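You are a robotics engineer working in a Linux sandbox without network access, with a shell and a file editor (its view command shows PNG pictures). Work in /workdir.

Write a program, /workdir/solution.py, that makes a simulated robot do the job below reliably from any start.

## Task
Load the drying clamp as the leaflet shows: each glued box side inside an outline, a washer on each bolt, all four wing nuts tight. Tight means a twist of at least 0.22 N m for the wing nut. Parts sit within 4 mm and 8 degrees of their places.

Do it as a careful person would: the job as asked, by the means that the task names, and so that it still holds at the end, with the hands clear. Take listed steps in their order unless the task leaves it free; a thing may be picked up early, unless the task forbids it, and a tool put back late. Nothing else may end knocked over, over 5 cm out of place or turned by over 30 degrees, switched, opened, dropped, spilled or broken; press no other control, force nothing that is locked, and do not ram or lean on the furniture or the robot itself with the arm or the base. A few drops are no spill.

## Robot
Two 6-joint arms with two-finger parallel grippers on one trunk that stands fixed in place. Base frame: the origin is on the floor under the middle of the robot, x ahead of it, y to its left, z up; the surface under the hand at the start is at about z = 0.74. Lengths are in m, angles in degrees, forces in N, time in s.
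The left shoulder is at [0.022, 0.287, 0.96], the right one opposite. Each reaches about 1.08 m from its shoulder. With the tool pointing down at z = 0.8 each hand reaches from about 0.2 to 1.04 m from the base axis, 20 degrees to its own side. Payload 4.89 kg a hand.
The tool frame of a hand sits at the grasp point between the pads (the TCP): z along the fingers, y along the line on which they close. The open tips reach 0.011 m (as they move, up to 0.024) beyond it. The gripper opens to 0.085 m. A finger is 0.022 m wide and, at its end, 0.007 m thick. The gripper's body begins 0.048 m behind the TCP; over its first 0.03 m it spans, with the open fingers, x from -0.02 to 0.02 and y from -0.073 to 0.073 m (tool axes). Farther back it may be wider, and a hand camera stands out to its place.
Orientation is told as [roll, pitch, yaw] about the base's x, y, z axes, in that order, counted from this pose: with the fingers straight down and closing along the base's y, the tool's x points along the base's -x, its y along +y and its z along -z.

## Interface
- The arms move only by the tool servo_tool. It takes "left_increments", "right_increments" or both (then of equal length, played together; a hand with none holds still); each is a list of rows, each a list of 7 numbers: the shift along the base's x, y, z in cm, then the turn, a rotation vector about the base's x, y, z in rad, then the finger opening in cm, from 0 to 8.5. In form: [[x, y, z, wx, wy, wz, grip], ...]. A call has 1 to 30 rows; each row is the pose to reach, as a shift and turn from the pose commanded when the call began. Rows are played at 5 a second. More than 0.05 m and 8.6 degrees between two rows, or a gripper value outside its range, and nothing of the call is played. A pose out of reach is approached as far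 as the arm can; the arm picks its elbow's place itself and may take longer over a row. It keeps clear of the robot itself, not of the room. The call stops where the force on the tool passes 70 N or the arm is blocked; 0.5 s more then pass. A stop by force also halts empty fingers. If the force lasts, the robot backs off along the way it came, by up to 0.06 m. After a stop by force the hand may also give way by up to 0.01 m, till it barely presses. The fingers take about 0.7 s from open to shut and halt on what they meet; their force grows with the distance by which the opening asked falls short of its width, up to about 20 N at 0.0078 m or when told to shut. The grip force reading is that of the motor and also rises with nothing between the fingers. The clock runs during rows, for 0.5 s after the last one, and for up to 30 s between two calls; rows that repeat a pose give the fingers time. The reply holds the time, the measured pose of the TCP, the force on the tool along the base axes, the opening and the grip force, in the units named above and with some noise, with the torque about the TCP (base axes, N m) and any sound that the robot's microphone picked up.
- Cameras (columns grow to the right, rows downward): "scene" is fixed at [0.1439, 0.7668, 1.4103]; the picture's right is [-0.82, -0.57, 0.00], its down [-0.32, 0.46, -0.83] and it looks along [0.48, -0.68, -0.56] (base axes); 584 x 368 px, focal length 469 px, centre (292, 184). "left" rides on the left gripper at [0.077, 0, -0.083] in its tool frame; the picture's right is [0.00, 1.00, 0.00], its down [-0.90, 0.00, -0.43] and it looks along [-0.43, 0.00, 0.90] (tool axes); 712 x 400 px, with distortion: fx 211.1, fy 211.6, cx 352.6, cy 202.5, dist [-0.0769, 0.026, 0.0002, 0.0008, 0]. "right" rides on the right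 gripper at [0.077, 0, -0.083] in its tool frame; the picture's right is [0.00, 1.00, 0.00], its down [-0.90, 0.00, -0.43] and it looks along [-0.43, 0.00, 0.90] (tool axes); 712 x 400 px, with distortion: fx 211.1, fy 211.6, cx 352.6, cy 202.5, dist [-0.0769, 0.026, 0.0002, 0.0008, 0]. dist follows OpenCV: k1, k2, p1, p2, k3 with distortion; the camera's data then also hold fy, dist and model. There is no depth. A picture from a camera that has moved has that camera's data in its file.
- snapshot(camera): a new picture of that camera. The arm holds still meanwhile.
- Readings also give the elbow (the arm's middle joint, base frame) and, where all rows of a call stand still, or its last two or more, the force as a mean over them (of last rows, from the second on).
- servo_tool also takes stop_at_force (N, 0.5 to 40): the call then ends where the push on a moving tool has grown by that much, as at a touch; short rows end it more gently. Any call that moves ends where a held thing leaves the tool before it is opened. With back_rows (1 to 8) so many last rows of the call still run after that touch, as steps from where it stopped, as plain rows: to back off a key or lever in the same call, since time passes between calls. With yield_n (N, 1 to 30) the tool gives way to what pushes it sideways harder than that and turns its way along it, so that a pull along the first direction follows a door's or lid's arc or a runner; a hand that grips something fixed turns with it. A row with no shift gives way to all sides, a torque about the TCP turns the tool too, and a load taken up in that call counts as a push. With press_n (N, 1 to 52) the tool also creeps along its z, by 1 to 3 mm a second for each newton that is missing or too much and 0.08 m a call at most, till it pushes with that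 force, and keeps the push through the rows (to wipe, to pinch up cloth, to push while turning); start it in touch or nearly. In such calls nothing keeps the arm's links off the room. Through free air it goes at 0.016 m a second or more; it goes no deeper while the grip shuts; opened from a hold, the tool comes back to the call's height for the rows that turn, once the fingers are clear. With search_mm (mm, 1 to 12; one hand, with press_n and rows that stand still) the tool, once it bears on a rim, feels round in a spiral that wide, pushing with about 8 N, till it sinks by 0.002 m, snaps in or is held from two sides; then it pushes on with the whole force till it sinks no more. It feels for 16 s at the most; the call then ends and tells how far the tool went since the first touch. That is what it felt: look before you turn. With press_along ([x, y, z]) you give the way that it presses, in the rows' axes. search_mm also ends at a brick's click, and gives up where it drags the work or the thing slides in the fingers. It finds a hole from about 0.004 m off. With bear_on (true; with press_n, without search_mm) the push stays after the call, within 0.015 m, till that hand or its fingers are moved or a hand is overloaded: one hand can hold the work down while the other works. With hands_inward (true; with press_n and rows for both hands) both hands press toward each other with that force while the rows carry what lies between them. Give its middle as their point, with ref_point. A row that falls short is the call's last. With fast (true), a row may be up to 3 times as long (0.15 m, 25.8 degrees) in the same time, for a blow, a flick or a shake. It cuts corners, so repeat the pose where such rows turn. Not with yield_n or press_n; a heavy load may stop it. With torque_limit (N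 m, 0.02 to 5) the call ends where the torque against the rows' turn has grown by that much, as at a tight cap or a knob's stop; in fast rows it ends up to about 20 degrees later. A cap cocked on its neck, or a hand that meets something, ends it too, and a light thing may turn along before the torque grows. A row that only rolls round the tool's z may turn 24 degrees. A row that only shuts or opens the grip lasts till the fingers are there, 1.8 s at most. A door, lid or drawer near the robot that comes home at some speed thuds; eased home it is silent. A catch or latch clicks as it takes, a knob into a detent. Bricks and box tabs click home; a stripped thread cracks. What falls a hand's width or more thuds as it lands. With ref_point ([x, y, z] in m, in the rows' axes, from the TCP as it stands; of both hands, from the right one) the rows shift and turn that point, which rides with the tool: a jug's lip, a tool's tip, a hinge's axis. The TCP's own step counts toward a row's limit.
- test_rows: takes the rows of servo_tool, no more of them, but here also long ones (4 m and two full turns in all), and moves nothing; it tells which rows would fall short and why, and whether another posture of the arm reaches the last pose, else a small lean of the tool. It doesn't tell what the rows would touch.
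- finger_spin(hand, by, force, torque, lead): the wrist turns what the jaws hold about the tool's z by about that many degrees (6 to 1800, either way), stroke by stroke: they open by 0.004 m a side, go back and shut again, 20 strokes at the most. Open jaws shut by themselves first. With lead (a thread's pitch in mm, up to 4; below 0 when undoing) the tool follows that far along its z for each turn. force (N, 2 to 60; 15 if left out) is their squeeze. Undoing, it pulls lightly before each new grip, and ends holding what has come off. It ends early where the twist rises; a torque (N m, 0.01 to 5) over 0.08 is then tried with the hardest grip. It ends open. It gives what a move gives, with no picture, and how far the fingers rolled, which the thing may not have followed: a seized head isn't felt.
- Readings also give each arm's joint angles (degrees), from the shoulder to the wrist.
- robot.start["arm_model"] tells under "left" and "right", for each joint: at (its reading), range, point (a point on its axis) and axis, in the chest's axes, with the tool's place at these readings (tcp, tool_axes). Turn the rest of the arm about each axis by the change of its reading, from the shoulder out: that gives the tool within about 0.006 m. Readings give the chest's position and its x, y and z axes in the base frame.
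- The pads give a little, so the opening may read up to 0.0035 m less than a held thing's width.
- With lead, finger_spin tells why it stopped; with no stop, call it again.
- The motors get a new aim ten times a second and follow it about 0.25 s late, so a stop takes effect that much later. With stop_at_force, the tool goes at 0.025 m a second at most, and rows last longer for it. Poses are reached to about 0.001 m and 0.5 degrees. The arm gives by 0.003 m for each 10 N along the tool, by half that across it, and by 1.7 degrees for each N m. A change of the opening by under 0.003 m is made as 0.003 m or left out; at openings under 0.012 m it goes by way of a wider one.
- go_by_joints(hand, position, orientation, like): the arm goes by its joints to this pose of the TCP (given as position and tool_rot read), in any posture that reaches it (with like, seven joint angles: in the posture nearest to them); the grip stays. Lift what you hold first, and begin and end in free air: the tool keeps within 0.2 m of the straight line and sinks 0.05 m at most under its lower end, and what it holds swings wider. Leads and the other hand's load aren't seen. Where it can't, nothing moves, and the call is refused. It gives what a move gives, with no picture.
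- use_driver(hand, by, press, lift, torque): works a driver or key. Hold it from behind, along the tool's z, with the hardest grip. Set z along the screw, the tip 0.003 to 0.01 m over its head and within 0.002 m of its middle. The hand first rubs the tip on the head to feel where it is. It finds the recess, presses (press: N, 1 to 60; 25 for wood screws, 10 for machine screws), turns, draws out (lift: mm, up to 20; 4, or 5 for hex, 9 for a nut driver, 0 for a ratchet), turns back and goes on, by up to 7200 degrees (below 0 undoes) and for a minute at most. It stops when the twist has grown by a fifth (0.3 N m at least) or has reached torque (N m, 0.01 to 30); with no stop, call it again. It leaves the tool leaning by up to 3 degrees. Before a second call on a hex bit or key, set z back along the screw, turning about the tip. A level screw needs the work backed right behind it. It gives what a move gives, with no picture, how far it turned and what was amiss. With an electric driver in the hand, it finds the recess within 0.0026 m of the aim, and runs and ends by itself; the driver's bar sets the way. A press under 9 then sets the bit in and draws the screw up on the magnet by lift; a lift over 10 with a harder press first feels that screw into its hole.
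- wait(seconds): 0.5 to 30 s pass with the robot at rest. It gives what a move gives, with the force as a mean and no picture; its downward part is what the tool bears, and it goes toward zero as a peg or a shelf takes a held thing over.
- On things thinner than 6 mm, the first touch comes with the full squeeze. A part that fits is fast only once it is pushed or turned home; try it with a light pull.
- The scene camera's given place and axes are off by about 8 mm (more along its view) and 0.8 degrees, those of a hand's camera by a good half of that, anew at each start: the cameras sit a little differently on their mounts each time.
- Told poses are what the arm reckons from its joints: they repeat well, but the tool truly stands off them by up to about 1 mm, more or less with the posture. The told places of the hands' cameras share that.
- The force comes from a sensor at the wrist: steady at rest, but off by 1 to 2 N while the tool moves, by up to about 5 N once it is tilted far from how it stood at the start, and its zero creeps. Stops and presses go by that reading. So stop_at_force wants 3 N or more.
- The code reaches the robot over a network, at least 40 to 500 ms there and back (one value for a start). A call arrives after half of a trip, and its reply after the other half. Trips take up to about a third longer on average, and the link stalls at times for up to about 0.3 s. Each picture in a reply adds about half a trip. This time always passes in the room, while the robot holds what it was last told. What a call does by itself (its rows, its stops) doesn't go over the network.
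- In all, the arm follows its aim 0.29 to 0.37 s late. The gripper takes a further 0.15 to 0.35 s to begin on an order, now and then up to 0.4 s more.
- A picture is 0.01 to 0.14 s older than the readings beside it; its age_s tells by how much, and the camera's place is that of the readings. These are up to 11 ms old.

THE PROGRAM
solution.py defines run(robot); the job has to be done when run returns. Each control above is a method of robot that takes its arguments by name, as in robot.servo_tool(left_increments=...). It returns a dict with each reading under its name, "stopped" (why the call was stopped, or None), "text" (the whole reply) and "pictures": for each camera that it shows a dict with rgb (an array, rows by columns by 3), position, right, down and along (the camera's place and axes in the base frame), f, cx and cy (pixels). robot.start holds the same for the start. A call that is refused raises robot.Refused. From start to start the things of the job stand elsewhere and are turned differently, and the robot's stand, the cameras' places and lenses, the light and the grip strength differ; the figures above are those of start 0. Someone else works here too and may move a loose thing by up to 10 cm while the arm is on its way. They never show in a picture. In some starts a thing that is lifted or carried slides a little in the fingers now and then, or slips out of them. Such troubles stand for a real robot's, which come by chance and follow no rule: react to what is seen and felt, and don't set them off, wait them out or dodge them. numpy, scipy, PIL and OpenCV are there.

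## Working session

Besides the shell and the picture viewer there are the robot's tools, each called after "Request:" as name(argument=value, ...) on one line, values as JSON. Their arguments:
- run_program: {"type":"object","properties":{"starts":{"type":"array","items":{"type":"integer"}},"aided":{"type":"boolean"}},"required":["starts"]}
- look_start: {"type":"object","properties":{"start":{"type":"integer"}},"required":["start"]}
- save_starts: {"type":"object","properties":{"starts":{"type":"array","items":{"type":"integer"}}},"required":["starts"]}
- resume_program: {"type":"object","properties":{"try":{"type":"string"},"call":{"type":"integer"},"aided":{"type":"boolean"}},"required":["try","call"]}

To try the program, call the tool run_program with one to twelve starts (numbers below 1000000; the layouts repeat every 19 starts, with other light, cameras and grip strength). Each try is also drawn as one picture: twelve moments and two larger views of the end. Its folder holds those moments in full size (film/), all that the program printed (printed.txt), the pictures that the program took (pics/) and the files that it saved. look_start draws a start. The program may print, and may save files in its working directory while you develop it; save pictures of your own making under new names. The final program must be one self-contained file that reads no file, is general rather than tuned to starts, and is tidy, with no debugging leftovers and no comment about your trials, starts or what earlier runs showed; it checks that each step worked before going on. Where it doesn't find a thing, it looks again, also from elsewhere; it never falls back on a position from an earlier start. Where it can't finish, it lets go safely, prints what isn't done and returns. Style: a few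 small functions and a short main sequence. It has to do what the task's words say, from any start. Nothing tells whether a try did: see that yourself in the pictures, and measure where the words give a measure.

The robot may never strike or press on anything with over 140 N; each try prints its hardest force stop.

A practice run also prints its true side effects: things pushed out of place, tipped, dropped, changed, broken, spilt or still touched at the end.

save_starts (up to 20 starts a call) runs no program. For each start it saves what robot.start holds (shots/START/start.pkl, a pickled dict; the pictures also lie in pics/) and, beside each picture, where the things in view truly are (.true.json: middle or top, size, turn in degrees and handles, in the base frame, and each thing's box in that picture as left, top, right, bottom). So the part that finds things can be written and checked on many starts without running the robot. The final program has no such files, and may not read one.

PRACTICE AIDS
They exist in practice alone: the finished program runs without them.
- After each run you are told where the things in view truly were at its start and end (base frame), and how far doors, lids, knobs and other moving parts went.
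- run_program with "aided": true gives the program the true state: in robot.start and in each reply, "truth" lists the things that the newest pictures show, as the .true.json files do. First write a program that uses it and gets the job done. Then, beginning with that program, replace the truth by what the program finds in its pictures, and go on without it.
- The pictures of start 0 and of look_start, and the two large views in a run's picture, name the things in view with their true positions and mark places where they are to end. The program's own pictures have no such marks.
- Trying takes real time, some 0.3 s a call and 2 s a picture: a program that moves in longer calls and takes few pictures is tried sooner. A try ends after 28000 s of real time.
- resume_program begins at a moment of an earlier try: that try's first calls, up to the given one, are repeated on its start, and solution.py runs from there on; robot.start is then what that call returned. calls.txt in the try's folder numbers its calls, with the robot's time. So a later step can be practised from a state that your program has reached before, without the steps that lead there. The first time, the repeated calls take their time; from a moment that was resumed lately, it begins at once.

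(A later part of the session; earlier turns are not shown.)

Request:
run_program(starts=[19,18,24,27])

```text
start 19: the program crashed; ended at 1736 s after 886 calls; force stops 0; side effects: none; picture: runs/015_start19/film.png
truly, at the start (base frame, m): drying clamp base middle [0.678, 0.011, 0.788], turned -180.0 degrees; glued box side middle [0.655, -0.161, 0.752], turned -10.0 degrees; glued box side middle [0.575, -0.361, 0.752], turned -157.0 degrees; white caul middle [0.797, 0.398, 0.754], turned 33.0 degrees; glued box side middle [0.651, -0.278, 0.752], turned -90.0 degrees; glued box side middle [0.556, -0.278, 0.752], turned -90.0 degrees; white caul middle [0.603, 0.34, 0.754], turned -90.0 degrees; glued box side middle [0.666, -0.385, 0.752], turned 88.0 degrees; glued box side middle [0.499, -0.437, 0.749], turned 2.0 degrees; white caul middle [0.771, -0.22, 0.754], turned -90.0 degrees; beech batten middle [0.763, 0.22, 0.755], turned -90.0 degrees; beech batten middle [0.763, 0.164, 0.755], turned -90.0 degrees; washer middle [0.748, -0.34, 0.755], turned -90.0 degrees; washer middle [0.748, -0.392, 0.755], turned -90.0 degrees; washer middle [0.803, -0.34, 0.755], turned -90.0 degrees; washer middle [0.803, -0.392, 0.755], turned -90.0 degrees
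truly, at the end (base frame, m): drying clamp base middle [0.678, 0.011, 0.788], turned -180.0 degrees; glued box side middle [0.63, 0.011, 0.796], turned 0.0 degrees; glued box side middle [0.63, 0.011, 0.778], turned 0.0 degrees; white caul middle [0.678, 0.011, 0.81], turned 0.0 degrees; glued box side middle [0.63, 0.01, 0.76], turned 0.0 degrees; white caul middle [0.679, 0.011, 0.792], turned -180.0 degrees; white caul middle [0.678, 0.012, 0.774], turned 0.0 degrees; beech batten middle [0.725, 0.012, 0.817], turned -179.0 degrees; beech batten middle [0.63, 0.011, 0.817], turned -180.0 degrees; washer middle [0.63, 0.062, 0.827], turned 0.0 degrees; washer middle [0.726, -0.04, 0.827], turned 0.0 degrees; washer middle [0.725, 0.063, 0.827], turned 0.0 degrees; washer middle [0.63, -0.04, 0.827], turned 0.0 degrees; wing nut middle [0.65, 0.186, 0.754], turned -6.0 degrees; wing nut middle [0.588, 0.246, 0.754], turned 178.0 degrees; wing nut middle [0.518, 0.297, 0.748], turned 92.0 degrees
.2, -0.9, -0.8] [0.09, 0.05, -0.02]
#131 turned -0.52 -91.652 [1.0, -0.4, 4.9] [0.22, 0.05, -0.02]
#131 on bolt -0.378 [-0.4, -0.8, -0.9] [0.07, -0.03, -0.02]
#131 turned -0.722 -91.962 [2.0, 0.5, 4.3] [0.13, -0.08, -0.01]
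Mishap: the wing nut doesn't catch its thread.
#132 clamp 0.658 1.0 [-0.1, 0.3] -0.0
#137 found wing nut [0.644, 0.13, 0.74] 115 1 0.626 False
#137 found wing nut [0.649, 0.184, 0.746] -7 3 0.622 True
#137 found wing nut [0.577, 0.218, 0.746] 116 1 0.588 True
#137 found wing nut [0.521, 0.299, 0.741] 92 4 0.586 True
#138 clamp 0.715 1.0 [0.3, 0.1] 0.1
#143 plan left wing nut [0.644, 0.13, 0.74] [72.9] 0
#144 confirm wing nut 0.545 0.545 1.0 [0.8, 0.1, 0.4, -0.1, -3.4, 2.2] 0.74
#145 confirm wing nut 0.524 0.498 1.0 [0.1, 0.0, 0.7, -0.4, 0.2, -0.2] 0.741
#145 picked wing nut short -0.446 width 15.1 [0.3, -1.6, -1.4]
   [call 886 stopped: stopped in row 8 (left hand): the held thing left the tool; the commanded pose is now the measured one]
Mishap: the left arm was stopped: stopped in row 8 (left hand): the held thing left the tool; the commanded pose is now the measured one.
Traceback (most recent call last):
  File "solution.py", line 1267, in run
    rest(job)
    ~~~~^^^^^
  File "solution.py", line 1278, in rest
    attempt(job, start_nut, seat)
    ~~~~~~~^^^^^^^^^^^^^^^^^^^^^^
  File "solution.py", line 1252, in attempt
    return step(job, *arguments)
  File "solution.py", line 1147, in start_nut
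    if fetch(job, [NUT], lambda arm, held: slant(held.pose) < DEG and choose_place(job, arm, held, places) is not None, arm):
       ~~~~~^^^^^^^^^^^^^^^^^^^^^^^^^^^^^^^^^^^^^^^^^^^^^^^^^^^^^^^^^^^^^^^^^^^^^^^^^^^^^^^^^^^^^^^^^^^^^^^^^^^^^^^^^^^^^^^^
  File "solution.py", line 934, in fetch
    pick(job, hand, part, grip, lean)
    ~~~~^^^^^^^^^^^^^^^^^^^^^^^^^^^^^
  File "solution.py", line 974, in pick
    arm.rise()
    ~~~~~~~~^^
  File "solution.py", line 185, in rise
    self.move(shift(z=straight[0]) @ self.aim, 0.016)
    ~~~~~~~~~^^^^^^^^^^^^^^^^^^^^^^^^^^^^^^^^^^^^^^^^
  File "solution.py", line 171, in move
    raise Mishap(f"the {self.side} arm was stopped: {stopped}")
<run_path>.Mishap: the left arm was stopped: stopped in row 8 (left hand): the held thing left the tool; the commanded pose is now the measured one

start 18: the program crashed; ended at 2299 s after 1190 calls; force stops 9, the hardest at 77 N; side effects: clamp nut1 is still touched; clamp nut3 is still touched; picture: runs/015_start18/film.png
truly, at the start (base frame, m): drying clamp base middle [0.837, -0.02, 0.788], turned -90.0 degrees; glued box side middle [0.851, -0.19, 0.752], turned -90.0 degrees; glued box side middle [0.769, -0.167, 0.752], turned 173.0 degrees; white caul middle [0.981, 0.408, 0.754], turned -51.0 degrees; glued box side middle [0.851, -0.278, 0.752], turned -90.0 degrees; glued box side middle [0.756, -0.278, 0.752], turned -90.0 degrees; white caul middle [0.766, 0.4, 0.754], turned -56.0 degrees; glued box side middle [0.882, -0.397, 0.752], turned 137.0 degrees; glued box side middle [0.705, -0.404, 0.751], turned -130.0 degrees; white caul middle [0.971, -0.22, 0.754], turned -90.0 degrees; beech batten middle [0.954, 0.215, 0.755], turned -92.0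 degrees; beech batten middle [0.952, 0.159, 0.755], turned -92.0 degrees; washer middle [0.948, -0.34, 0.755], turned -90.0 degrees; washer middle [0.948, -0.392, 0.755], turned -90.0 degrees; washer middle [1.003, -0.341, 0.755], turned -90.0 degrees; washer middle [1.003, -0.393, 0.755], turned -90.0 degrees
truly, at the end (base frame, m): drying clamp base middle [0.823, -0.038, 0.788], turned -60.0 degrees; glued box side middle [0.799, 0.004, 0.778], turned -61.0 degrees; white caul middle [0.823, -0.037, 0.812], turned -60.0 degrees; white caul middle [0.823, -0.037, 0.774], turned -61.0 degrees; glued box side middle [0.798, 0.005, 0.796], turned 119.0 degrees; white caul middle [0.822, -0.037, 0.792], turned -60.0 degrees; beech batten middle [0.799, 0.005, 0.819], turned -60.0 degrees; beech batten middle [0.845, -0.079, 0.819], turned -61.0 degrees; washer middle [0.754, -0.022, 0.826], turned -62.0 degrees; washer middle [0.802, -0.104, 0.826], turned -60.0 degrees; washer middle [0.89, -0.054, 0.831], turned -51.0 degrees; washer middle [0.843, 0.029, 0.831], turned -59.0 degrees; wing nut middle [0.754, -0.021, 0.838], turned -47.0 degrees; wing nut middle [0.892, -0.05, 0.862], turned 29.0 degrees; wing nut middle [0.729, 0.221, 0.754], turned 97.0 degrees; wing nut middle [0.891, -0.054, 0.844], turned -28.0 degrees
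imit at 74 N (the readings are from after the stop); the commanded pose is now the me]
#159 on bolt 15.129 [-0.1, -0.6, 3.9] [-0.04, 0.0, 0.04]
#159 turned 13.101 -90.602 [-0.1, -1.8, 3.8] [0.02, 0.04, 0.07]
   [call 1109 stopped: stopped in row 2 (right hand): the force on the tool passed its limit at 71 N (the readings are from after the stop); the commanded pose is now the me]
#159 on bolt 15.241 [-0.1, -0.5, 4.2] [-0.03, 0.04, 0.01]
#159 turned 15.104 -90.123 [-1.3, -2.5, 3.9] [0.04, 0.15, 0.07]
Mishap: the wing nut doesn't catch its thread.
#160 clamp 0.406 1.0 [0.6, -1.6] -0.1
#170 found wing nut [0.563, 0.167, 0.741] 74 1 0.543 False
#171 clamp 0.479 1.0 [-0.5, 1.2] 0.0
#176 plan right wing nut [0.563, 0.167, 0.741] [1.0] 0
#177 confirm wing nut 0.814 0.814 1.0 [-0.7, -2.5, 1.0, -0.6, -2.3, 1.7] 0.742
#178 confirm wing nut 0.72 0.64 1.0 [-0.2, 0.2, -0.2, -0.3, -0.8, -0.2] 0.741
#178 picked wing nut short -0.373 width 15.2 [0.4, -0.1, 1.1]
#179 hold wing nut [0.64, 0.61, 0.56, 0.65] 0.792 [-0.1, 1.2, 0.9, -0.5, 0.0, 0.4] 15.2
#179 clamp 0.432 0.949 [-0.1, 1.3] 0.3
   [call 1183 stopped: stopped in row 2 (right hand): the force on the tool passed its limit at 77 N (the readings are from after the stop); the commanded pose is now the me]
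#180 hold wing nut [0.56, 0.54, 0.5, 0.56] 0.823 [0.3, 0.2, 0.8, 1.0, 0.5, -0.2] 15.2
#180 clamp 0.495 0.739 [-0.9, 0.4] 0.2
#181 hold wing nut [0.65, 0.62, 0.59, 0.63] 0.792 [-0.6, 0.4, 0.2, -0.6, -0.6, 0.1] 15.2
#181 clamp 0.431 0.961 [-0.4, 1.0] 0.3
Mishap: the wing nut can't be brought to its place as it is held.
Traceback (most recent call last):
  File "solution.py", line 1267, in run
    rest(job)
    ~~~~^^^^^
  File "solution.py", line 1278, in rest
    attempt(job, start_nut, seat)
    ~~~~~~~^^^^^^^^^^^^^^^^^^^^^^
  File "solution.py", line 1252, in attempt
    return step(job, *arguments)
  File "solution.py", line 1148, in start_nut
    nut = np.linalg.inv(arm.clamp) @ catch_thread(arm, hover(job, arm, places))
                                                       ~~~~~^^^^^^^^^^^^^^^^^^
  File "solution.py", line 1015, in hover
    raise Mishap(f"the {arm.held.kind.name} can't be brought to its place as it is held")
<run_path>.Mishap: the wing nut can't be brought to its place as it is held

start 24: the program crashed; ended at 2326 s after 1259 calls; force stops 0; side effects: none; picture: runs/015_start24/film.png
truly, at the start (base frame, m): drying clamp base middle [0.722, -0.009, 0.788], turned -88.0 degrees; glued box side middle [0.65, -0.163, 0.752], turned -12.0 degrees; glued box side middle [0.549, -0.161, 0.752], turned -177.0 degrees; white caul middle [0.804, 0.4, 0.754], turned -5.0 degrees; glued box side middle [0.645, -0.333, 0.752], turned -94.0 degrees; glued box side middle [0.448, -0.43, 0.746], turned -102.0 degrees; white caul middle [0.566, 0.344, 0.754], turned -14.0 degrees; glued box side middle [0.658, -0.417, 0.752], turned -119.0 degrees; glued box side middle [0.556, -0.431, 0.75], turned 166.0 degrees; white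 caul middle [0.771, -0.22, 0.754], turned -90.0 degrees; beech batten middle [0.763, 0.22, 0.755], turned -90.0 degrees; beech batten middle [0.763, 0.164, 0.755], turned -90.0 degrees; washer middle [0.748, -0.34, 0.755], turned -90.0 degrees; washer middle [0.748, -0.392, 0.755], turned -90.0 degrees; washer middle [0.803, -0.34, 0.755], turned -90.0 degrees; washer middle [0.803, -0.392, 0.755], turned -90.0 degrees
truly, at the end (base frame, m): drying clamp base middle [0.722, -0.009, 0.788], turned -88.0 degrees; glued box side middle [0.724, -0.056, 0.76], turned -88.0 degrees; white caul middle [0.722, -0.009, 0.811], turned -89.0 degrees; glued box side middle [0.724, -0.056, 0.796], turned -88.0 degrees; white caul middle [0.723, -0.009, 0.793], turned -88.0 degrees; glued box side middle [0.724, -0.057, 0.778], turned -88.0 degrees; white caul middle [0.722, -0.008, 0.775], turned -88.0 degrees; beech batten middle [0.72, 0.04, 0.817], turned -89.0 degrees; beech batten middle [0.723, -0.057, 0.817], turned -89.0 degrees; washer middle [0.673, -0.058, 0.826], turned -89.0 degrees; washer middle [0.771, 0.041, 0.828], turned -88.0 degrees; washer middle [0.669, 0.037, 0.826], turned -89.0 degrees; washer middle [0.774, -0.055, 0.828], turned -70.0 degrees; wing nut middle [0.673, -0.058, 0.838], turned 177.0 degrees; wing nut middle [0.473, 0.234, 0.748], turned -1.0 degrees; wing nut middle [0.775, -0.055, 0.84], turned 91.0 degrees
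5 clamp 0.609 0.998 [-0.3, -0.3] 0.1
#150 plan left wing nut [0.464, 0.193, 0.74] [0.0] 0
#151 confirm wing nut 0.568 0.568 1.0 [0.2, 0.1, 0.9, -1.7, 0.3, 1.3] 0.741
#152 confirm wing nut 0.524 0.488 1.0 [-0.6, 0.1, 0.1, -1.4, 1.8, 0.4] 0.741
#152 picked wing nut short 0.184 width 15.2 [0.0, -0.4, 0.4]
#153 hold wing nut [0.31, 0.27, 0.27, 0.3] 0.792 [0.3, 1.5, 0.2, -0.2, -0.0, -0.2] 15.2
Mishap: the wing nut is not seen in the fingers.
#154 clamp 0.563 1.0 [0.1, 0.1] 0.1
#159 found wing nut [0.464, 0.193, 0.739] 73 2 0.623 False
#160 clamp 0.597 1.0 [-0.1, -0.1] 0.1
#165 plan left wing nut [0.464, 0.193, 0.739] [0.1] 0
#166 confirm wing nut 0.538 0.538 1.0 [-0.7, -0.4, 1.2, -2.1, 1.9, 2.9] 0.74
#167 confirm wing nut 0.462 0.425 1.0 [0.5, -0.2, -0.8, -0.9, -0.3, 2.0] 0.74
#167 picked wing nut short -0.264 width 15.2 [0.3, -0.1, 0.2]
   [call 1259 stopped: stopped in row 5 (left hand): the held thing left the tool; the commanded pose is now the measured one]
Mishap: the left arm was stopped: stopped in row 5 (left hand): the held thing left the tool; the commanded pose is now the measured one.
Traceback (most recent call last):
  File "solution.py", line 1267, in run
    rest(job)
    ~~~~^^^^^
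  File "solution.py", line 1278, in rest
    attempt(job, start_nut, seat)
    ~~~~~~~^^^^^^^^^^^^^^^^^^^^^^
  File "solution.py", line 1252, in attempt
    return step(job, *arguments)
  File "solution.py", line 1147, in start_nut
    if fetch(job, [NUT], lambda arm, held: slant(held.pose) < DEG and choose_place(job, arm, held, places) is not None, arm):
       ~~~~~^^^^^^^^^^^^^^^^^^^^^^^^^^^^^^^^^^^^^^^^^^^^^^^^^^^^^^^^^^^^^^^^^^^^^^^^^^^^^^^^^^^^^^^^^^^^^^^^^^^^^^^^^^^^^^^^
  File "solution.py", line 934, in fetch
    pick(job, hand, part, grip, lean)
    ~~~~^^^^^^^^^^^^^^^^^^^^^^^^^^^^^
  File "solution.py", line 974, in pick
    arm.rise()
    ~~~~~~~~^^
  File "solution.py", line 185, in rise
    self.move(shift(z=straight[0]) @ self.aim, 0.016)
    ~~~~~~~~~^^^^^^^^^^^^^^^^^^^^^^^^^^^^^^^^^^^^^^^^
  File "solution.py", line 171, in move
    raise Mishap(f"the {self.side} arm was stopped: {stopped}")
<run_path>.Mishap: the left arm was stopped: stopped in row 5 (left hand): the held thing left the tool; the commanded pose is now the measured one

start 27: the program crashed; ended at 3282 s after 1655 calls; force stops 4, the hardest at 72 N; side effects: clamp nut1 is still touched; picture: runs/015_start27/film.png
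truly, at the start (base frame, m): drying clamp base middle [0.829, 0.003, 0.788], turned -89.0 degrees; glued box side middle [0.746, -0.151, 0.752], turned -136.0 degrees; glued box side middle [0.656, -0.19, 0.752], turned -90.0 degrees; white caul middle [0.896, 0.401, 0.754], turned 133.0 degrees; glued box side middle [0.751, -0.278, 0.752], turned -90.0 degrees; glued box side middle [0.649, -0.269, 0.752], turned -107.0 degrees; white caul middle [0.681, 0.376, 0.754], turned -12.0 degrees; glued box side middle [0.773, -0.364, 0.752], turned -176.0 degrees; glued box side middle [0.601, -0.391, 0.75], turned -66.0 degrees; white caul middle [0.871, -0.22, 0.754], turned -90.0 degrees; beech batten middle [0.861, 0.221, 0.755], turned -90.0 degrees; beech batten middle [0.83, 0.127, 0.749], turned -91.0 degrees; washer middle [0.848, -0.34, 0.755], turned -90.0 degrees; washer middle [0.848, -0.392, 0.755], turned -90.0 degrees; washer middle [0.903, -0.34, 0.755], turned -90.0 degrees; washer middle [0.903, -0.392, 0.755], turned -90.0 degrees
truly, at the end (base frame, m): drying clamp base middle [0.813, 0.007, 0.788], turned -77.0 degrees; glued box side middle [0.802, 0.055, 0.76], turned -77.0 degrees; white caul middle [0.813, 0.007, 0.792], turned 103.0 degrees; glued box side middle [0.801, 0.054, 0.795], turned -77.0 degrees; white caul middle [0.813, 0.006, 0.81], turned -77.0 degrees; glued box side middle [0.802, 0.054, 0.778], turned -77.0 degrees; white caul middle [0.812, 0.008, 0.774], turned -77.0 degrees; beech batten middle [0.801, 0.053, 0.816], turned -77.0 degrees; beech batten middle [0.823, -0.041, 0.816], turned -77.0 degrees; washer middle [0.774, -0.05, 0.826], turned -82.0 degrees; washer middle [0.852, 0.065, 0.827], turned 103.0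 degrees; washer middle [0.753, 0.043, 0.826], turned -79.0 degrees; wing nut middle [0.774, -0.051, 0.844], turned -135.0 degrees; wing nut middle [0.774, -0.051, 0.86], turned -112.0 degrees; wing nut middle [0.873, -0.028, 0.838], turned -94.0 degrees; wing nut middle [0.752, 0.043, 0.838], turned 48.0 degrees
t at 71 N (the readings are from after the stop); the commanded pose is now the mea]
#241 on bolt 14.721 [-4.6, 0.8, 6.0] [-0.07, -0.15, 0.05]
#241 turned 10.122 -90.059 [1.4, -1.1, 1.9] [-0.14, -0.09, 0.07]
   [call 1596 stopped: stopped in row 2 (left hand): the force on the tool passed its limit at 70 N (the readings are from after the stop); the commanded pose is now the mea]
#241 on bolt 14.919 [-2.5, -0.4, 3.5] [-0.02, -0.06, 0.03]
#241 turned 14.421 -90.12 [0.7, 1.0, 3.5] [-0.02, -0.19, 0.05]
   [call 1605 stopped: stopped in row 2 (left hand): the force on the tool passed its limit at 72 N (the readings are from after the stop); the commanded pose is now the mea]
#241 on bolt 14.927 [-2.4, 1.3, 4.5] [-0.12, -0.08, 0.02]
#241 turned 14.221 -90.104 [-0.5, 2.4, 3.0] [-0.01, -0.22, 0.09]
   [call 1614 stopped: stopped in row 2 (left hand): the force on the tool passed its limit at 72 N (the readings are from after the stop); the commanded pose is now the mea]
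#241 on bolt 14.825 [-2.4, 0.9, 4.7] [-0.11, -0.08, 0.01]
#241 turned 14.414 -90.469 [1.0, 2.5, 4.0] [-0.1, -0.09, 0.04]
#241 on bolt 3.814 [3.5, 0.1, 1.1] [-0.03, -0.13, 0.01]
#241 turned 3.117 -89.107 [2.6, -1.5, 4.2] [0.03, -0.14, 0.07]
#241 on bolt 3.8 [-1.4, 1.8, 2.0] [0.04, -0.09, 0.02]
#241 turned 2.834 -89.536 [-2.0, 1.1, 4.7] [-0.06, -0.14, 0.06]
#241 on bolt 4.313 [0.3, -0.3, 1.6] [-0.06, -0.06, 0.04]
#241 turned 3.119 -89.846 [0.2, -1.5, 4.5] [-0.11, -0.19, 0.09]
#241 on bolt 3.902 [-0.4, 1.9, 0.6] [-0.04, -0.12, 0.02]
#241 turned 2.825 -89.366 [-1.7, 1.8, 4.5] [0.01, -0.14, 0.09]
Mishap: the wing nut doesn't catch its thread.
Traceback (most recent call last):
  File "solution.py", line 1267, in run
    rest(job)
    ~~~~^^^^^
  File "solution.py", line 1278, in rest
    attempt(job, start_nut, seat)
    ~~~~~~~^^^^^^^^^^^^^^^^^^^^^^
  File "solution.py", line 1252, in attempt
    return step(job, *arguments)
  File "solution.py", line 1148, in start_nut
    nut = np.linalg.inv(arm.clamp) @ catch_thread(arm, hover(job, arm, places))
                                     ~~~~~~~~~~~~^^^^^^^^^^^^^^^^^^^^^^^^^^^^^^
  File "solution.py", line 1139, in catch_thread
    raise Mishap("the wing nut doesn't catch its thread")
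<run_path>.Mishap: the wing nut doesn't catch its thread
```

```bash
cd /workdir
for s in 19 18 24 27; do echo == $s; grep -E "Mishap|stopped|saved at.*stack 1[5-9]" runs/015_start$s/printed.txt | cut -c1-110 | sed 's/stopped: stopped in row//; s/; the commanded.*//' | uniq | head -12; done; echo; sed -n '/stack 15/,$p' runs/015_start24/printed.txt | grep -v -E "found|confirm|clamp" | cut -c1-130 | head -52
```

```text
== 19
Mishap: the box side doesn't go down to its place.
--- saved at call 655 stack 15
Mishap: the fingers missed a wing nut.
Mishap: the wing nut doesn't catch its thread.
   [call 886  8 (left hand): the held thing left the tool
Mishap: the left arm was  8 (left hand): the held thing left the tool
    raise Mishap(f"the {self.side} arm was stopped: {stopped}")
<run_path>.Mishap: the left arm was  8 (left hand): the held thing left the tool; the c
== 18
Mishap: a box side is not where it was.
--- saved at call 691 stack 15
   [call 826  8 (left hand): the torque grew by the amount asked
--- saved at call 828 stack 16
   [call 878  25 (right hand): the held thing left the tool
Mishap: the wing nut slipped out of the fingers.
Mishap: the wing nut can't be brought to its place as it is held.
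   [call 1045  2 (right hand): the force on the tool passed its limit at 75 N (the read
   [call 1055  2 (right hand): the force on the tool passed its limit at 74 N (the read
   [call 1064  2 (right hand): the force on the tool passed its limit at 75 N (the read
   [call 1073  2 (right hand): the force on the tool passed its limit at 75 N (the read
   [call 1082  2 (right hand): the force on the tool passed its limit at 73 N (the read
== 24
--- saved at call 640 stack 15
   [call 756  8 (left hand): the torque grew by the amount asked
--- saved at call 758 stack 16
   [call 875  8 (left hand): the torque grew by the amount asked
--- saved at call 877 stack 17
   [call 1032  4 (left hand): the torque grew by the amount asked
--- saved at call 1034 stack 18
Mishap: the wing nut can't be brought to its place as it is held.
Mishap: the wing nut is not seen in the fingers.
   [call 1259  5 (left hand): the held thing left the tool
Mishap: the left arm was  5 (left hand): the held thing left the tool
    raise Mishap(f"the {self.side} arm was stopped: {stopped}")
== 27
   [call 71  4 (right hand): the held thing left the tool
Mishap: the right arm was  4 (right hand): the held thing left the tool
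Mishap: a box side is not where it was.
   [call 413  8 (left hand): the held thing left the tool
Mishap: the left arm was  8 (left hand): the held thing left the tool
Mishap: the fingers met something beside a batten.
--- saved at call 867 stack 15
   [call 1049  3 (left hand): the torque grew by the amount asked
--- saved at call 1051 stack 16
   [call 1212  3 (right hand): the torque grew by the amount asked
--- saved at call 1214 stack 17
Mishap: the wing nut slipped out of the fingers.

--- saved at call 640 stack 15
#85 plan left wing nut [0.562, 0.164, 0.745] [0.2] 0
#87 picked wing nut short 0.459 width 15.2 [0.2, -0.5, 0.9]
#88 hold wing nut [0.4, 0.37, 0.34, 0.4] 0.788 [0.3, 0.3, 0.3, 1.1, 0.4, 0.2] 15.2
#88 on bolt -1.869 [-0.1, -0.2, 0.8] [0.0, 0.06, 0.04]
#88 turned -3.071 -90.011 [-3.7, 1.0, 3.2] [-0.03, 0.07, 0.03]
#88 holds -3.071 [-1.2, 0.2, -0.5] [-0.01, 0.05, -0.01]
#90 nut [0.26, 0.31, 0.5, 0.49, 0.5, 0.49, 0.25] [-0.2, 0.2, 0.4, -0.0, 0.0, -0.0] 81.381
#90 stroke False 180 15.2 81.381 [-2.5, 0.4, 1.0] [0.02, 0.09, 0.06] 0.01
#90 stroke False 180 15.2 80.756 [-2.5, 0.4, 0.7] [0.0, 0.11, 0.04] 0.01
#90 stroke False 180 15.2 80.131 [-3.0, 1.0, 0.8] [-0.02, 0.08, 0.03] 0.0
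#90 stroke False 180 15.2 79.506 [-3.6, 0.6, 0.6] [0.05, 0.07, 0.04] 0.03
#90 stroke False 180 15.2 78.882 [-3.2, 0.1, 0.6] [0.06, 0.18, 0.03] -0.01
#90 stroke False 180 15.2 78.257 [-3.0, 0.4, 0.6] [0.0, 0.08, 0.03] 0.0
#90 stroke False 180 15.2 77.632 [-2.4, 0.5, 0.8] [0.03, 0.09, 0.05] 0.0
#90 stroke False 180 15.2 77.007 [-2.3, 0.3, 0.5] [0.0, 0.06, 0.05] 0.01
#90 stroke False 180 15.2 76.381 [-3.7, 0.9, 0.6] [0.05, -0.05, 0.03] 0.01
#90 stroke False 180 15.2 75.756 [-3.0, 0.8, 0.6] [-0.05, 0.04, 0.04] -0.01
   [call 756 stopped: stopped in row 8 (left hand): the torque grew by the amount asked; the commanded pose is now the measured on
#90 stroke True 179 15.2 75.132 [-0.5, 0.1, 0.4] [0.01, 0.02, -0.09] 0.01
--- saved at call 758 stack 16
#90 plan left wing nut [0.583, 0.206, 0.746] [0.1, 21.1, 0.2] 0
#92 picked wing nut short 0.326 width 38.7 [0.8, -0.1, 1.0]
#93 hold wing nut [0.6, 0.54, 0.37, 0.64] 0.92 [-0.3, -3.1, 2.0, -14.5, 0.0, -0.2] 38.7
#93 stood 0.872 66.0 9.519 [1.7, 4.9, 3.6]
#95 stands True [0.425, 0.19, 0.74] [0.423, 0.19, 0.749] 0.505
#95 plan left wing nut [0.425, 0.19, 0.74] [5.9] 0
#97 picked wing nut short 0.442 width 15.2 [0.4, 0.1, 0.4]
#98 hold wing nut [0.38, 0.35, 0.3, 0.39] 0.823 [0.1, 1.5, 1.1, 0.3, 0.3, 0.5] 15.2
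#98 on bolt -1.48 [0.5, -0.2, 0.7] [0.0, 0.08, 0.04]
#98 turned -2.468 -90.72 [-0.1, -4.7, 4.0] [0.0, 0.12, 0.03]
#98 holds -2.468 [1.0, -3.0, 0.1] [-0.03, 0.04, 0.01]
#100 nut [0.37, 0.36, 0.53, 0.53, 0.53, 0.34, 0.3] [0.0, 0.6, -1.8, -0.1, 0.1, -1.8] 79.733
#100 stroke False 180 15.2 79.733 [0.0, 2.6, 0.4] [0.0, 0.04, 0.05] 0.01
#100 stroke False 180 15.2 79.108 [0.1, 2.9, 0.5] [-0.02, 0.05, 0.04] 0.0
#100 stroke False 179 15.2 78.483 [-3.2, 3.2, 0.5] [0.01, 0.04, 0.04] 0.0
#100 stroke False 180 15.2 77.861 [-3.1, 3.5, 0.1] [-0.01, 0.06, 0.05] -0.01
#100 stroke False 180 15.2 77.236 [-2.7, 0.5, 0.3] [0.05, 0.21, 0.09] 0.01
#100 stroke False 180 15.2 76.611 [-3.7, -1.7, 0.2] [-0.03, 0.07, 0.06] 0.0
   [call 875 stopped: stopped in row 8 (left hand): the torque grew by the amount asked; the commanded pose is now the measured on
#100 stroke True 155 15.2 75.985 [-0.1, -0.1, 0.5] [0.03, 0.13, -0.08] -0.01
--- saved at call 877 stack 17
#100 plan left wing nut [0.531, 0.218, 0.744] [21.1, 0.2] 0
#102 picked wing nut short -0.548 width 38.7 [0.5, -0.3, 0.7]
#103 hold wing nut [0.68, 0.67, 0.63, 0.69] 0.934 [-0.2, -1.6, 1.1, -4.2, 0.3, 0.1] 38.7
#103 stood 1.207 70.0 15.861 [-2.5, 7.0, 17.4]
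#105 stands True [0.466, 0.191, 0.74] [0.463, 0.19, 0.749] 0.466
#105 plan left wing nut [0.466, 0.191, 0.74] [21.4] 0
#107 picked wing nut short 0.055 width 15.2 [0.1, 0.0, 0.4]
#108 hold wing nut [0.36, 0.33, 0.24, 0.35] 0.797 [0.6, -0.0, 1.2, 0.8, 1.0, -0.1] 15.2
#108 on bolt -1.356 [-0.2, -0.3, 1.3] [0.02, -0.03, -0.01]
#108 turned -4.676 -90.503 [-3.5, -2.4, 3.8] [0.03, 0.05, 0.04]
```

```bash
cd /workdir; ls dev; wc -l dev/p*.py; ls runs
```

```text
ba0.py
build.sh
core.py
e1.py
e2.py
e3.py
ed.py
exp_base.py
mont.py
off.py
p1_head.py
p2_arm.py
p3_shapes.py
p4_view.py
p5_calib.py
p6_find.py
p7_scene.py
p8_handle.py
p9_nuts.py
pa_main.py
rec.py
t1.py
t10.py
t11.py
t12.py
t13.py
t14.py
t15.py
t16.py
t17.py
t18.py
t19.py
t2.py
t20.py
t21.py
t22.py
t23.py
t3.py
t4.py
t5.py
t6.py
t7.py
t8.py
t9.py
vis0.py
   88 dev/p1_head.py
  159 dev/p2_arm.py
  134 dev/p3_shapes.py
  133 dev/p4_view.py
   19 dev/p5_calib.py
  157 dev/p6_find.py
  160 dev/p7_scene.py
  209 dev/p8_handle.py
  145 dev/p9_nuts.py
   80 dev/pa_main.py
 1284 total
002_start1
003_start0
004_start0
005_start0
006_start0
007_start0
008_start0
009_start18
009_start19
010_start20
010_start21
010_start22
010_start23
010_start24
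010_start25
010_start26
010_start27
010_start28
011_start29
011_start30
011_start31
011_start32
011_start33
011_start34
011_start35
011_start36
012_start19
013_start19
014_start19
015_start18
015_start19
015_start24
015_start27
```

```bash
cd /workdir/dev; cat p1_head.py p2_arm.py
```

```text
"""Load the drying clamp: three layers of box sides and cauls, battens, washers and wing nuts.

Lengths are in metres and angles in radians; a pose is a 4 x 4 matrix in the robot's base frame.
"""
from collections import namedtuple
from copy import copy
from dataclasses import dataclass
from functools import lru_cache
from itertools import product

import cv2
import numpy as np
from scipy.ndimage import gaussian_filter1d, map_coordinates, maximum_filter1d
from scipy.optimize import least_squares
from scipy.spatial.transform import Rotation

DEG = np.pi / 180
TABLE = 0.740
TRANSIT = TABLE + 0.155  # a height of the TCP at which fingers and load pass over the bolts
DOWN = np.diag([-1.0, 1.0, -1.0, 1.0])  # the tool pointing straight down
FOREARM_BULK = 0.076  # how far the forearm's end stands out from its middle, with a margin
CAMERA_IN_TOOL = np.array([0.077, 0.0, -0.083])


class Failed(Exception):
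    """The job can't go on; the message tells why."""


class Mishap(Failed):
    """A step went wrong in a way that a new look and a new try may mend."""


# ---------------------------------------------------------------- poses

def shift(x=0.0, y=0.0, z=0.0):
    pose = np.eye(4)
    pose[:3, 3] = x, y, z
    return pose


def turn(x=0.0, y=0.0, z=0.0):
    pose = np.eye(4)
    pose[:3, :3] = Rotation.from_rotvec([x, y, z]).as_matrix()
    return pose


def nudge(six):
    return shift(*six[:3]) @ turn(*six[3:])


def level(x, y, z, yaw=0.0):
    return shift(x, y, z) @ turn(z=yaw)


def carry(pose, points):
    return np.asarray(points) @ pose[:3, :3].T + pose[:3, 3]


def heading(pose):
    return np.arctan2(pose[1, 0], pose[0, 0])


def slant(pose):
    """The angle by which a frame's z is off the vertical."""
    return np.arccos(min(1.0, abs(pose[2, 2])))


def rotation_between(a, b):
    return Rotation.from_matrix(b[:3, :3] @ a[:3, :3].T).as_rotvec()


def distance(a, b):
    return np.linalg.norm(a[:2, 3] - b[:2, 3])


def wrap(angle, period=2 * np.pi):
    return (angle + period / 2) % period - period / 2


def unit(vectors):
    return vectors / (np.linalg.norm(vectors, axis=-1, keepdims=True) + 1e-12)


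def tip_reach(opening):
    """How far the finger tips stand beyond the TCP at this opening."""
    return np.sqrt(0.05715 ** 2 - (opening / 2 - 0.005) ** 2) - 0.0329


# ---------------------------------------------------------------- moving an arm

Posture = namedtuple("Posture", "stretch pan roll room")


class Arm:
    """One arm with its gripper and hand camera."""

    def __init__(self, robot, side):
        self.robot, self.side = robot, side
        self.outward = 1 if side == "left" else -1
        self.mount = np.eye(4)  # the camera's true pose in its told frame
        self.clamp = None  # the clamp base's pose as this arm reckons it
        self.wall = np.inf  # how far out on this arm's side a wall stands
        self.held = None  # the part in the fingers, posed in the tool's frame
        self.taken_at = None  # the tool's pose when it took that part
        self.read(robot.start)
        self.aim = self.pose.copy()
        self.opening = min(self.width, 0.085)

    def read(self, reply):
        angles = reply[self.side + "_tool_rot"]
        self.pose = shift(*reply[self.side + "_position"])
        self.pose[:3, :3] = Rotation.from_euler("xyz", angles, degrees=True).as_matrix() @ DOWN[:3, :3]
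        self.width = reply[self.side + "_width"]
        self.force = np.array(reply[self.side + "_ft_force"])
        self.torque = np.array(reply[self.side + "_ft_torque"])
        return reply

    def posture(self, pose):
        """With the tool at this pose: the arm's stretch, its pan and last joint's angles, its room from the wall."""
        wrist = pose[:3, 3] - 0.242 * pose[:3, 2] - [0.06, 0.42 * self.outward, 0.96]
        pan = np.arctan2(wrist[1], wrist[0]) + self.outward * np.arcsin(min(1, 0.133 / np.hypot(*wrist[:2])))
        ahead, across = np.array([np.cos(pan), np.sin(pan), 0]), np.array([-np.sin(pan), np.cos(pan), 0])
        link = unit(np.cross(pose[:3, 2], across))
        wrist = wrist - 0.1 * link
        roll = np.arctan2(-link @ pose[:3, 1], -link @ pose[:3, 0])
        room = self.wall - 0.42 - self.outward * (wrist @ ahead) * ahead[1] - FOREARM_BULK
        return Posture(np.hypot(wrist @ ahead, wrist[2]), pan, roll, room)

    def reaches(self, pose):
        stretch, _, roll, room = self.posture(pose)
        return stretch < 0.81 and abs(roll) < 172 * DEG and room > 0

    def lean_and_yaw(self, pose):
        """An orientation as a lean and a yaw, the yaw counted as the wrist's range has it."""
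        axis = np.cross([0, 0, -1], pose[:3, 2])
        lean = unit(axis) * np.arctan2(np.linalg.norm(axis), -pose[2, 2])
        _, pan, roll, _ = self.posture(pose)
        yaw = heading(turn(*-lean) @ pose @ DOWN)
        return np.r_[lean[:2], pan + roll + wrap(yaw - pan - roll)]

    def play(self, poses, **options):
        """Sends poses as rows; returns why the call was stopped, or None."""
        rows = [[*(100 * (p[:3, 3] - self.aim[:3, 3])), *rotation_between(self.aim, p), 100 * self.opening]
                for p in poses]
        reply = self.read(self.robot.servo_tool(**{self.side + "_increments": np.array(rows).tolist()}, **options))
        self.aim = poses[-1].copy()
        astray = (np.linalg.norm(self.pose[:3, 3] - self.aim[:3, 3]) > 0.0015
                  or np.linalg.norm(rotation_between(self.pose, self.aim)) > 0.5 * DEG)
        if astray or reply["stopped"]:
            self.aim = self.pose.copy()
        return reply["stopped"]

    def go(self, goal, step=0.04, hold=0, **options):
        """Moves in a straight line; returns why it was stopped, or None."""
        start = np.r_[self.aim[:3, 3], self.lean_and_yaw(self.aim)]
        way = np.r_[goal[:3, 3], self.lean_and_yaw(goal)] - start
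        swing = np.linalg.norm(way[3:5]) + abs(way[5])
        count = int(max(np.linalg.norm(way[:3]) / step, swing / (8 * DEG))) + 1
        path = [start + way * k / count for k in range(1, count + 1)]
        path = [shift(*s[:3]) @ turn(s[3], s[4]) @ turn(z=s[5]) @ DOWN for s in path] + [goal] * hold
        for first in range(0, len(path), 21):
            stopped = self.play(path[first:first + 21], **options)
            if stopped:
                return stopped
        return None

    def move(self, goal, step=0.04, hold=0):
        """Moves through free air."""
        stopped = self.go(goal, step, hold)
        if stopped:
            raise Mishap(f"the {self.side} arm was stopped: {stopped}")

    def raised(self, pose):
        """The pose at the transit height or over it, drawn in toward the shoulder as far as the reach asks."""
        pose, pan = shift(z=max(0, TRANSIT - pose[2, 3])) @ pose, self.posture(pose).pan
        while self.posture(pose).stretch > 0.81 and pose[0, 3] > 0.5:
            pose = shift(-0.002 * np.cos(pan), -0.002 * np.sin(pan)) @ pose
        return pose

    def rise(self):
        """Goes up to the transit height, straight up as far as the arm reaches."""
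        lifts = np.arange(TRANSIT - self.aim[2, 3], 0.003, -0.005)
        straight = [lift for lift in lifts if self.posture(shift(z=lift) @ self.aim).stretch < 0.812]
        if straight:
            self.move(shift(z=straight[0]) @ self.aim, 0.016)
        if len(straight) < len(lifts):
            self.move(self.raised(self.aim))

    def travel(self, goal):
        """Goes up, and across to above the goal."""
        self.rise()
        self.move(self.raised(goal), hold=1)

    def park(self):
        self.travel(level(0.4, 0.42 * self.outward, 1.0) @ DOWN)

    def settle(self, goal, tolerance=0.0003):
        """Goes to a pose and takes up the joints' slack by the readings."""
        self.move(goal, 0.015, hold=1)
        for _ in range(4):
            if distance(self.pose, goal) < tolerance and np.linalg.norm(rotation_between(self.pose, goal)) < 0.25 * DEG:
                break
            self.aim = self.pose.copy()
            self.play([goal] * 2)

    def grip(self, opening):
        self.opening = opening
        self.play([self.aim] * 4)

    def feel(self, goal, force=3.0, step=0.004):
        """Moves slowly until the goal or a touch; returns whether it touched."""
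        stopped = self.go(goal, step, stop_at_force=force)
        if self.held and self.width < self.held.kind.width - 0.006:
            raise Mishap(f"the {self.held.kind.name} slipped out of the fingers")
        return stopped is not None

    def spin(self, angle, step=22.5 * DEG, **options):
        """Rolls the tool about its own axis, clockwise from above; returns whether it was stopped."""
        count = int(np.ceil(abs(angle) / step))
        return self.play([self.aim @ turn(z=angle * k / count) for k in range(1, count + 1)], **options) is not None

    def look(self):
        picture = self.robot.snapshot(camera=self.side)["pictures"][self.side]
        return View(picture, self.mount, self.pose, self.width, self.held)

    def within_reach(self, pose, pivot):
        """The pose, kept off the wall and swung back toward the shoulder about a point as far as the reach asks."""
        while self.posture(pose).room < 0.005:
            pose = shift(y=-0.005 * self.outward) @ pose
        pan = self.posture(pose).pan
        for angle in np.arange(0, 50, 2) * DEG:
            swung = shift(*pivot) @ turn(angle * np.sin(pan), -angle * np.cos(pan)) @ shift(*-pivot) @ pose
            swung[2, 3] = max(swung[2, 3], pose[2, 3])
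            if self.posture(swung).stretch < 0.8:
                break
        roll = self.posture(swung).roll
        return swung @ turn(z=roll - np.clip(roll, -168 * DEG, 168 * DEG))

    def look_at(self, point, yaw, height):
        """A picture with the point clear of the fingers; to see past a load, from higher up and farther back."""
        slope, height = (0.11, height + 0.1) if self.held else (-0.16, height)
        ahead = CAMERA_IN_TOOL[0] + slope * (height - CAMERA_IN_TOOL[2] - point[2])
        self.rise()
        self.move(self.within_reach(level(*point[:2], height, yaw) @ shift(ahead) @ DOWN, np.array(point)), hold=2)
        return self.look()
```

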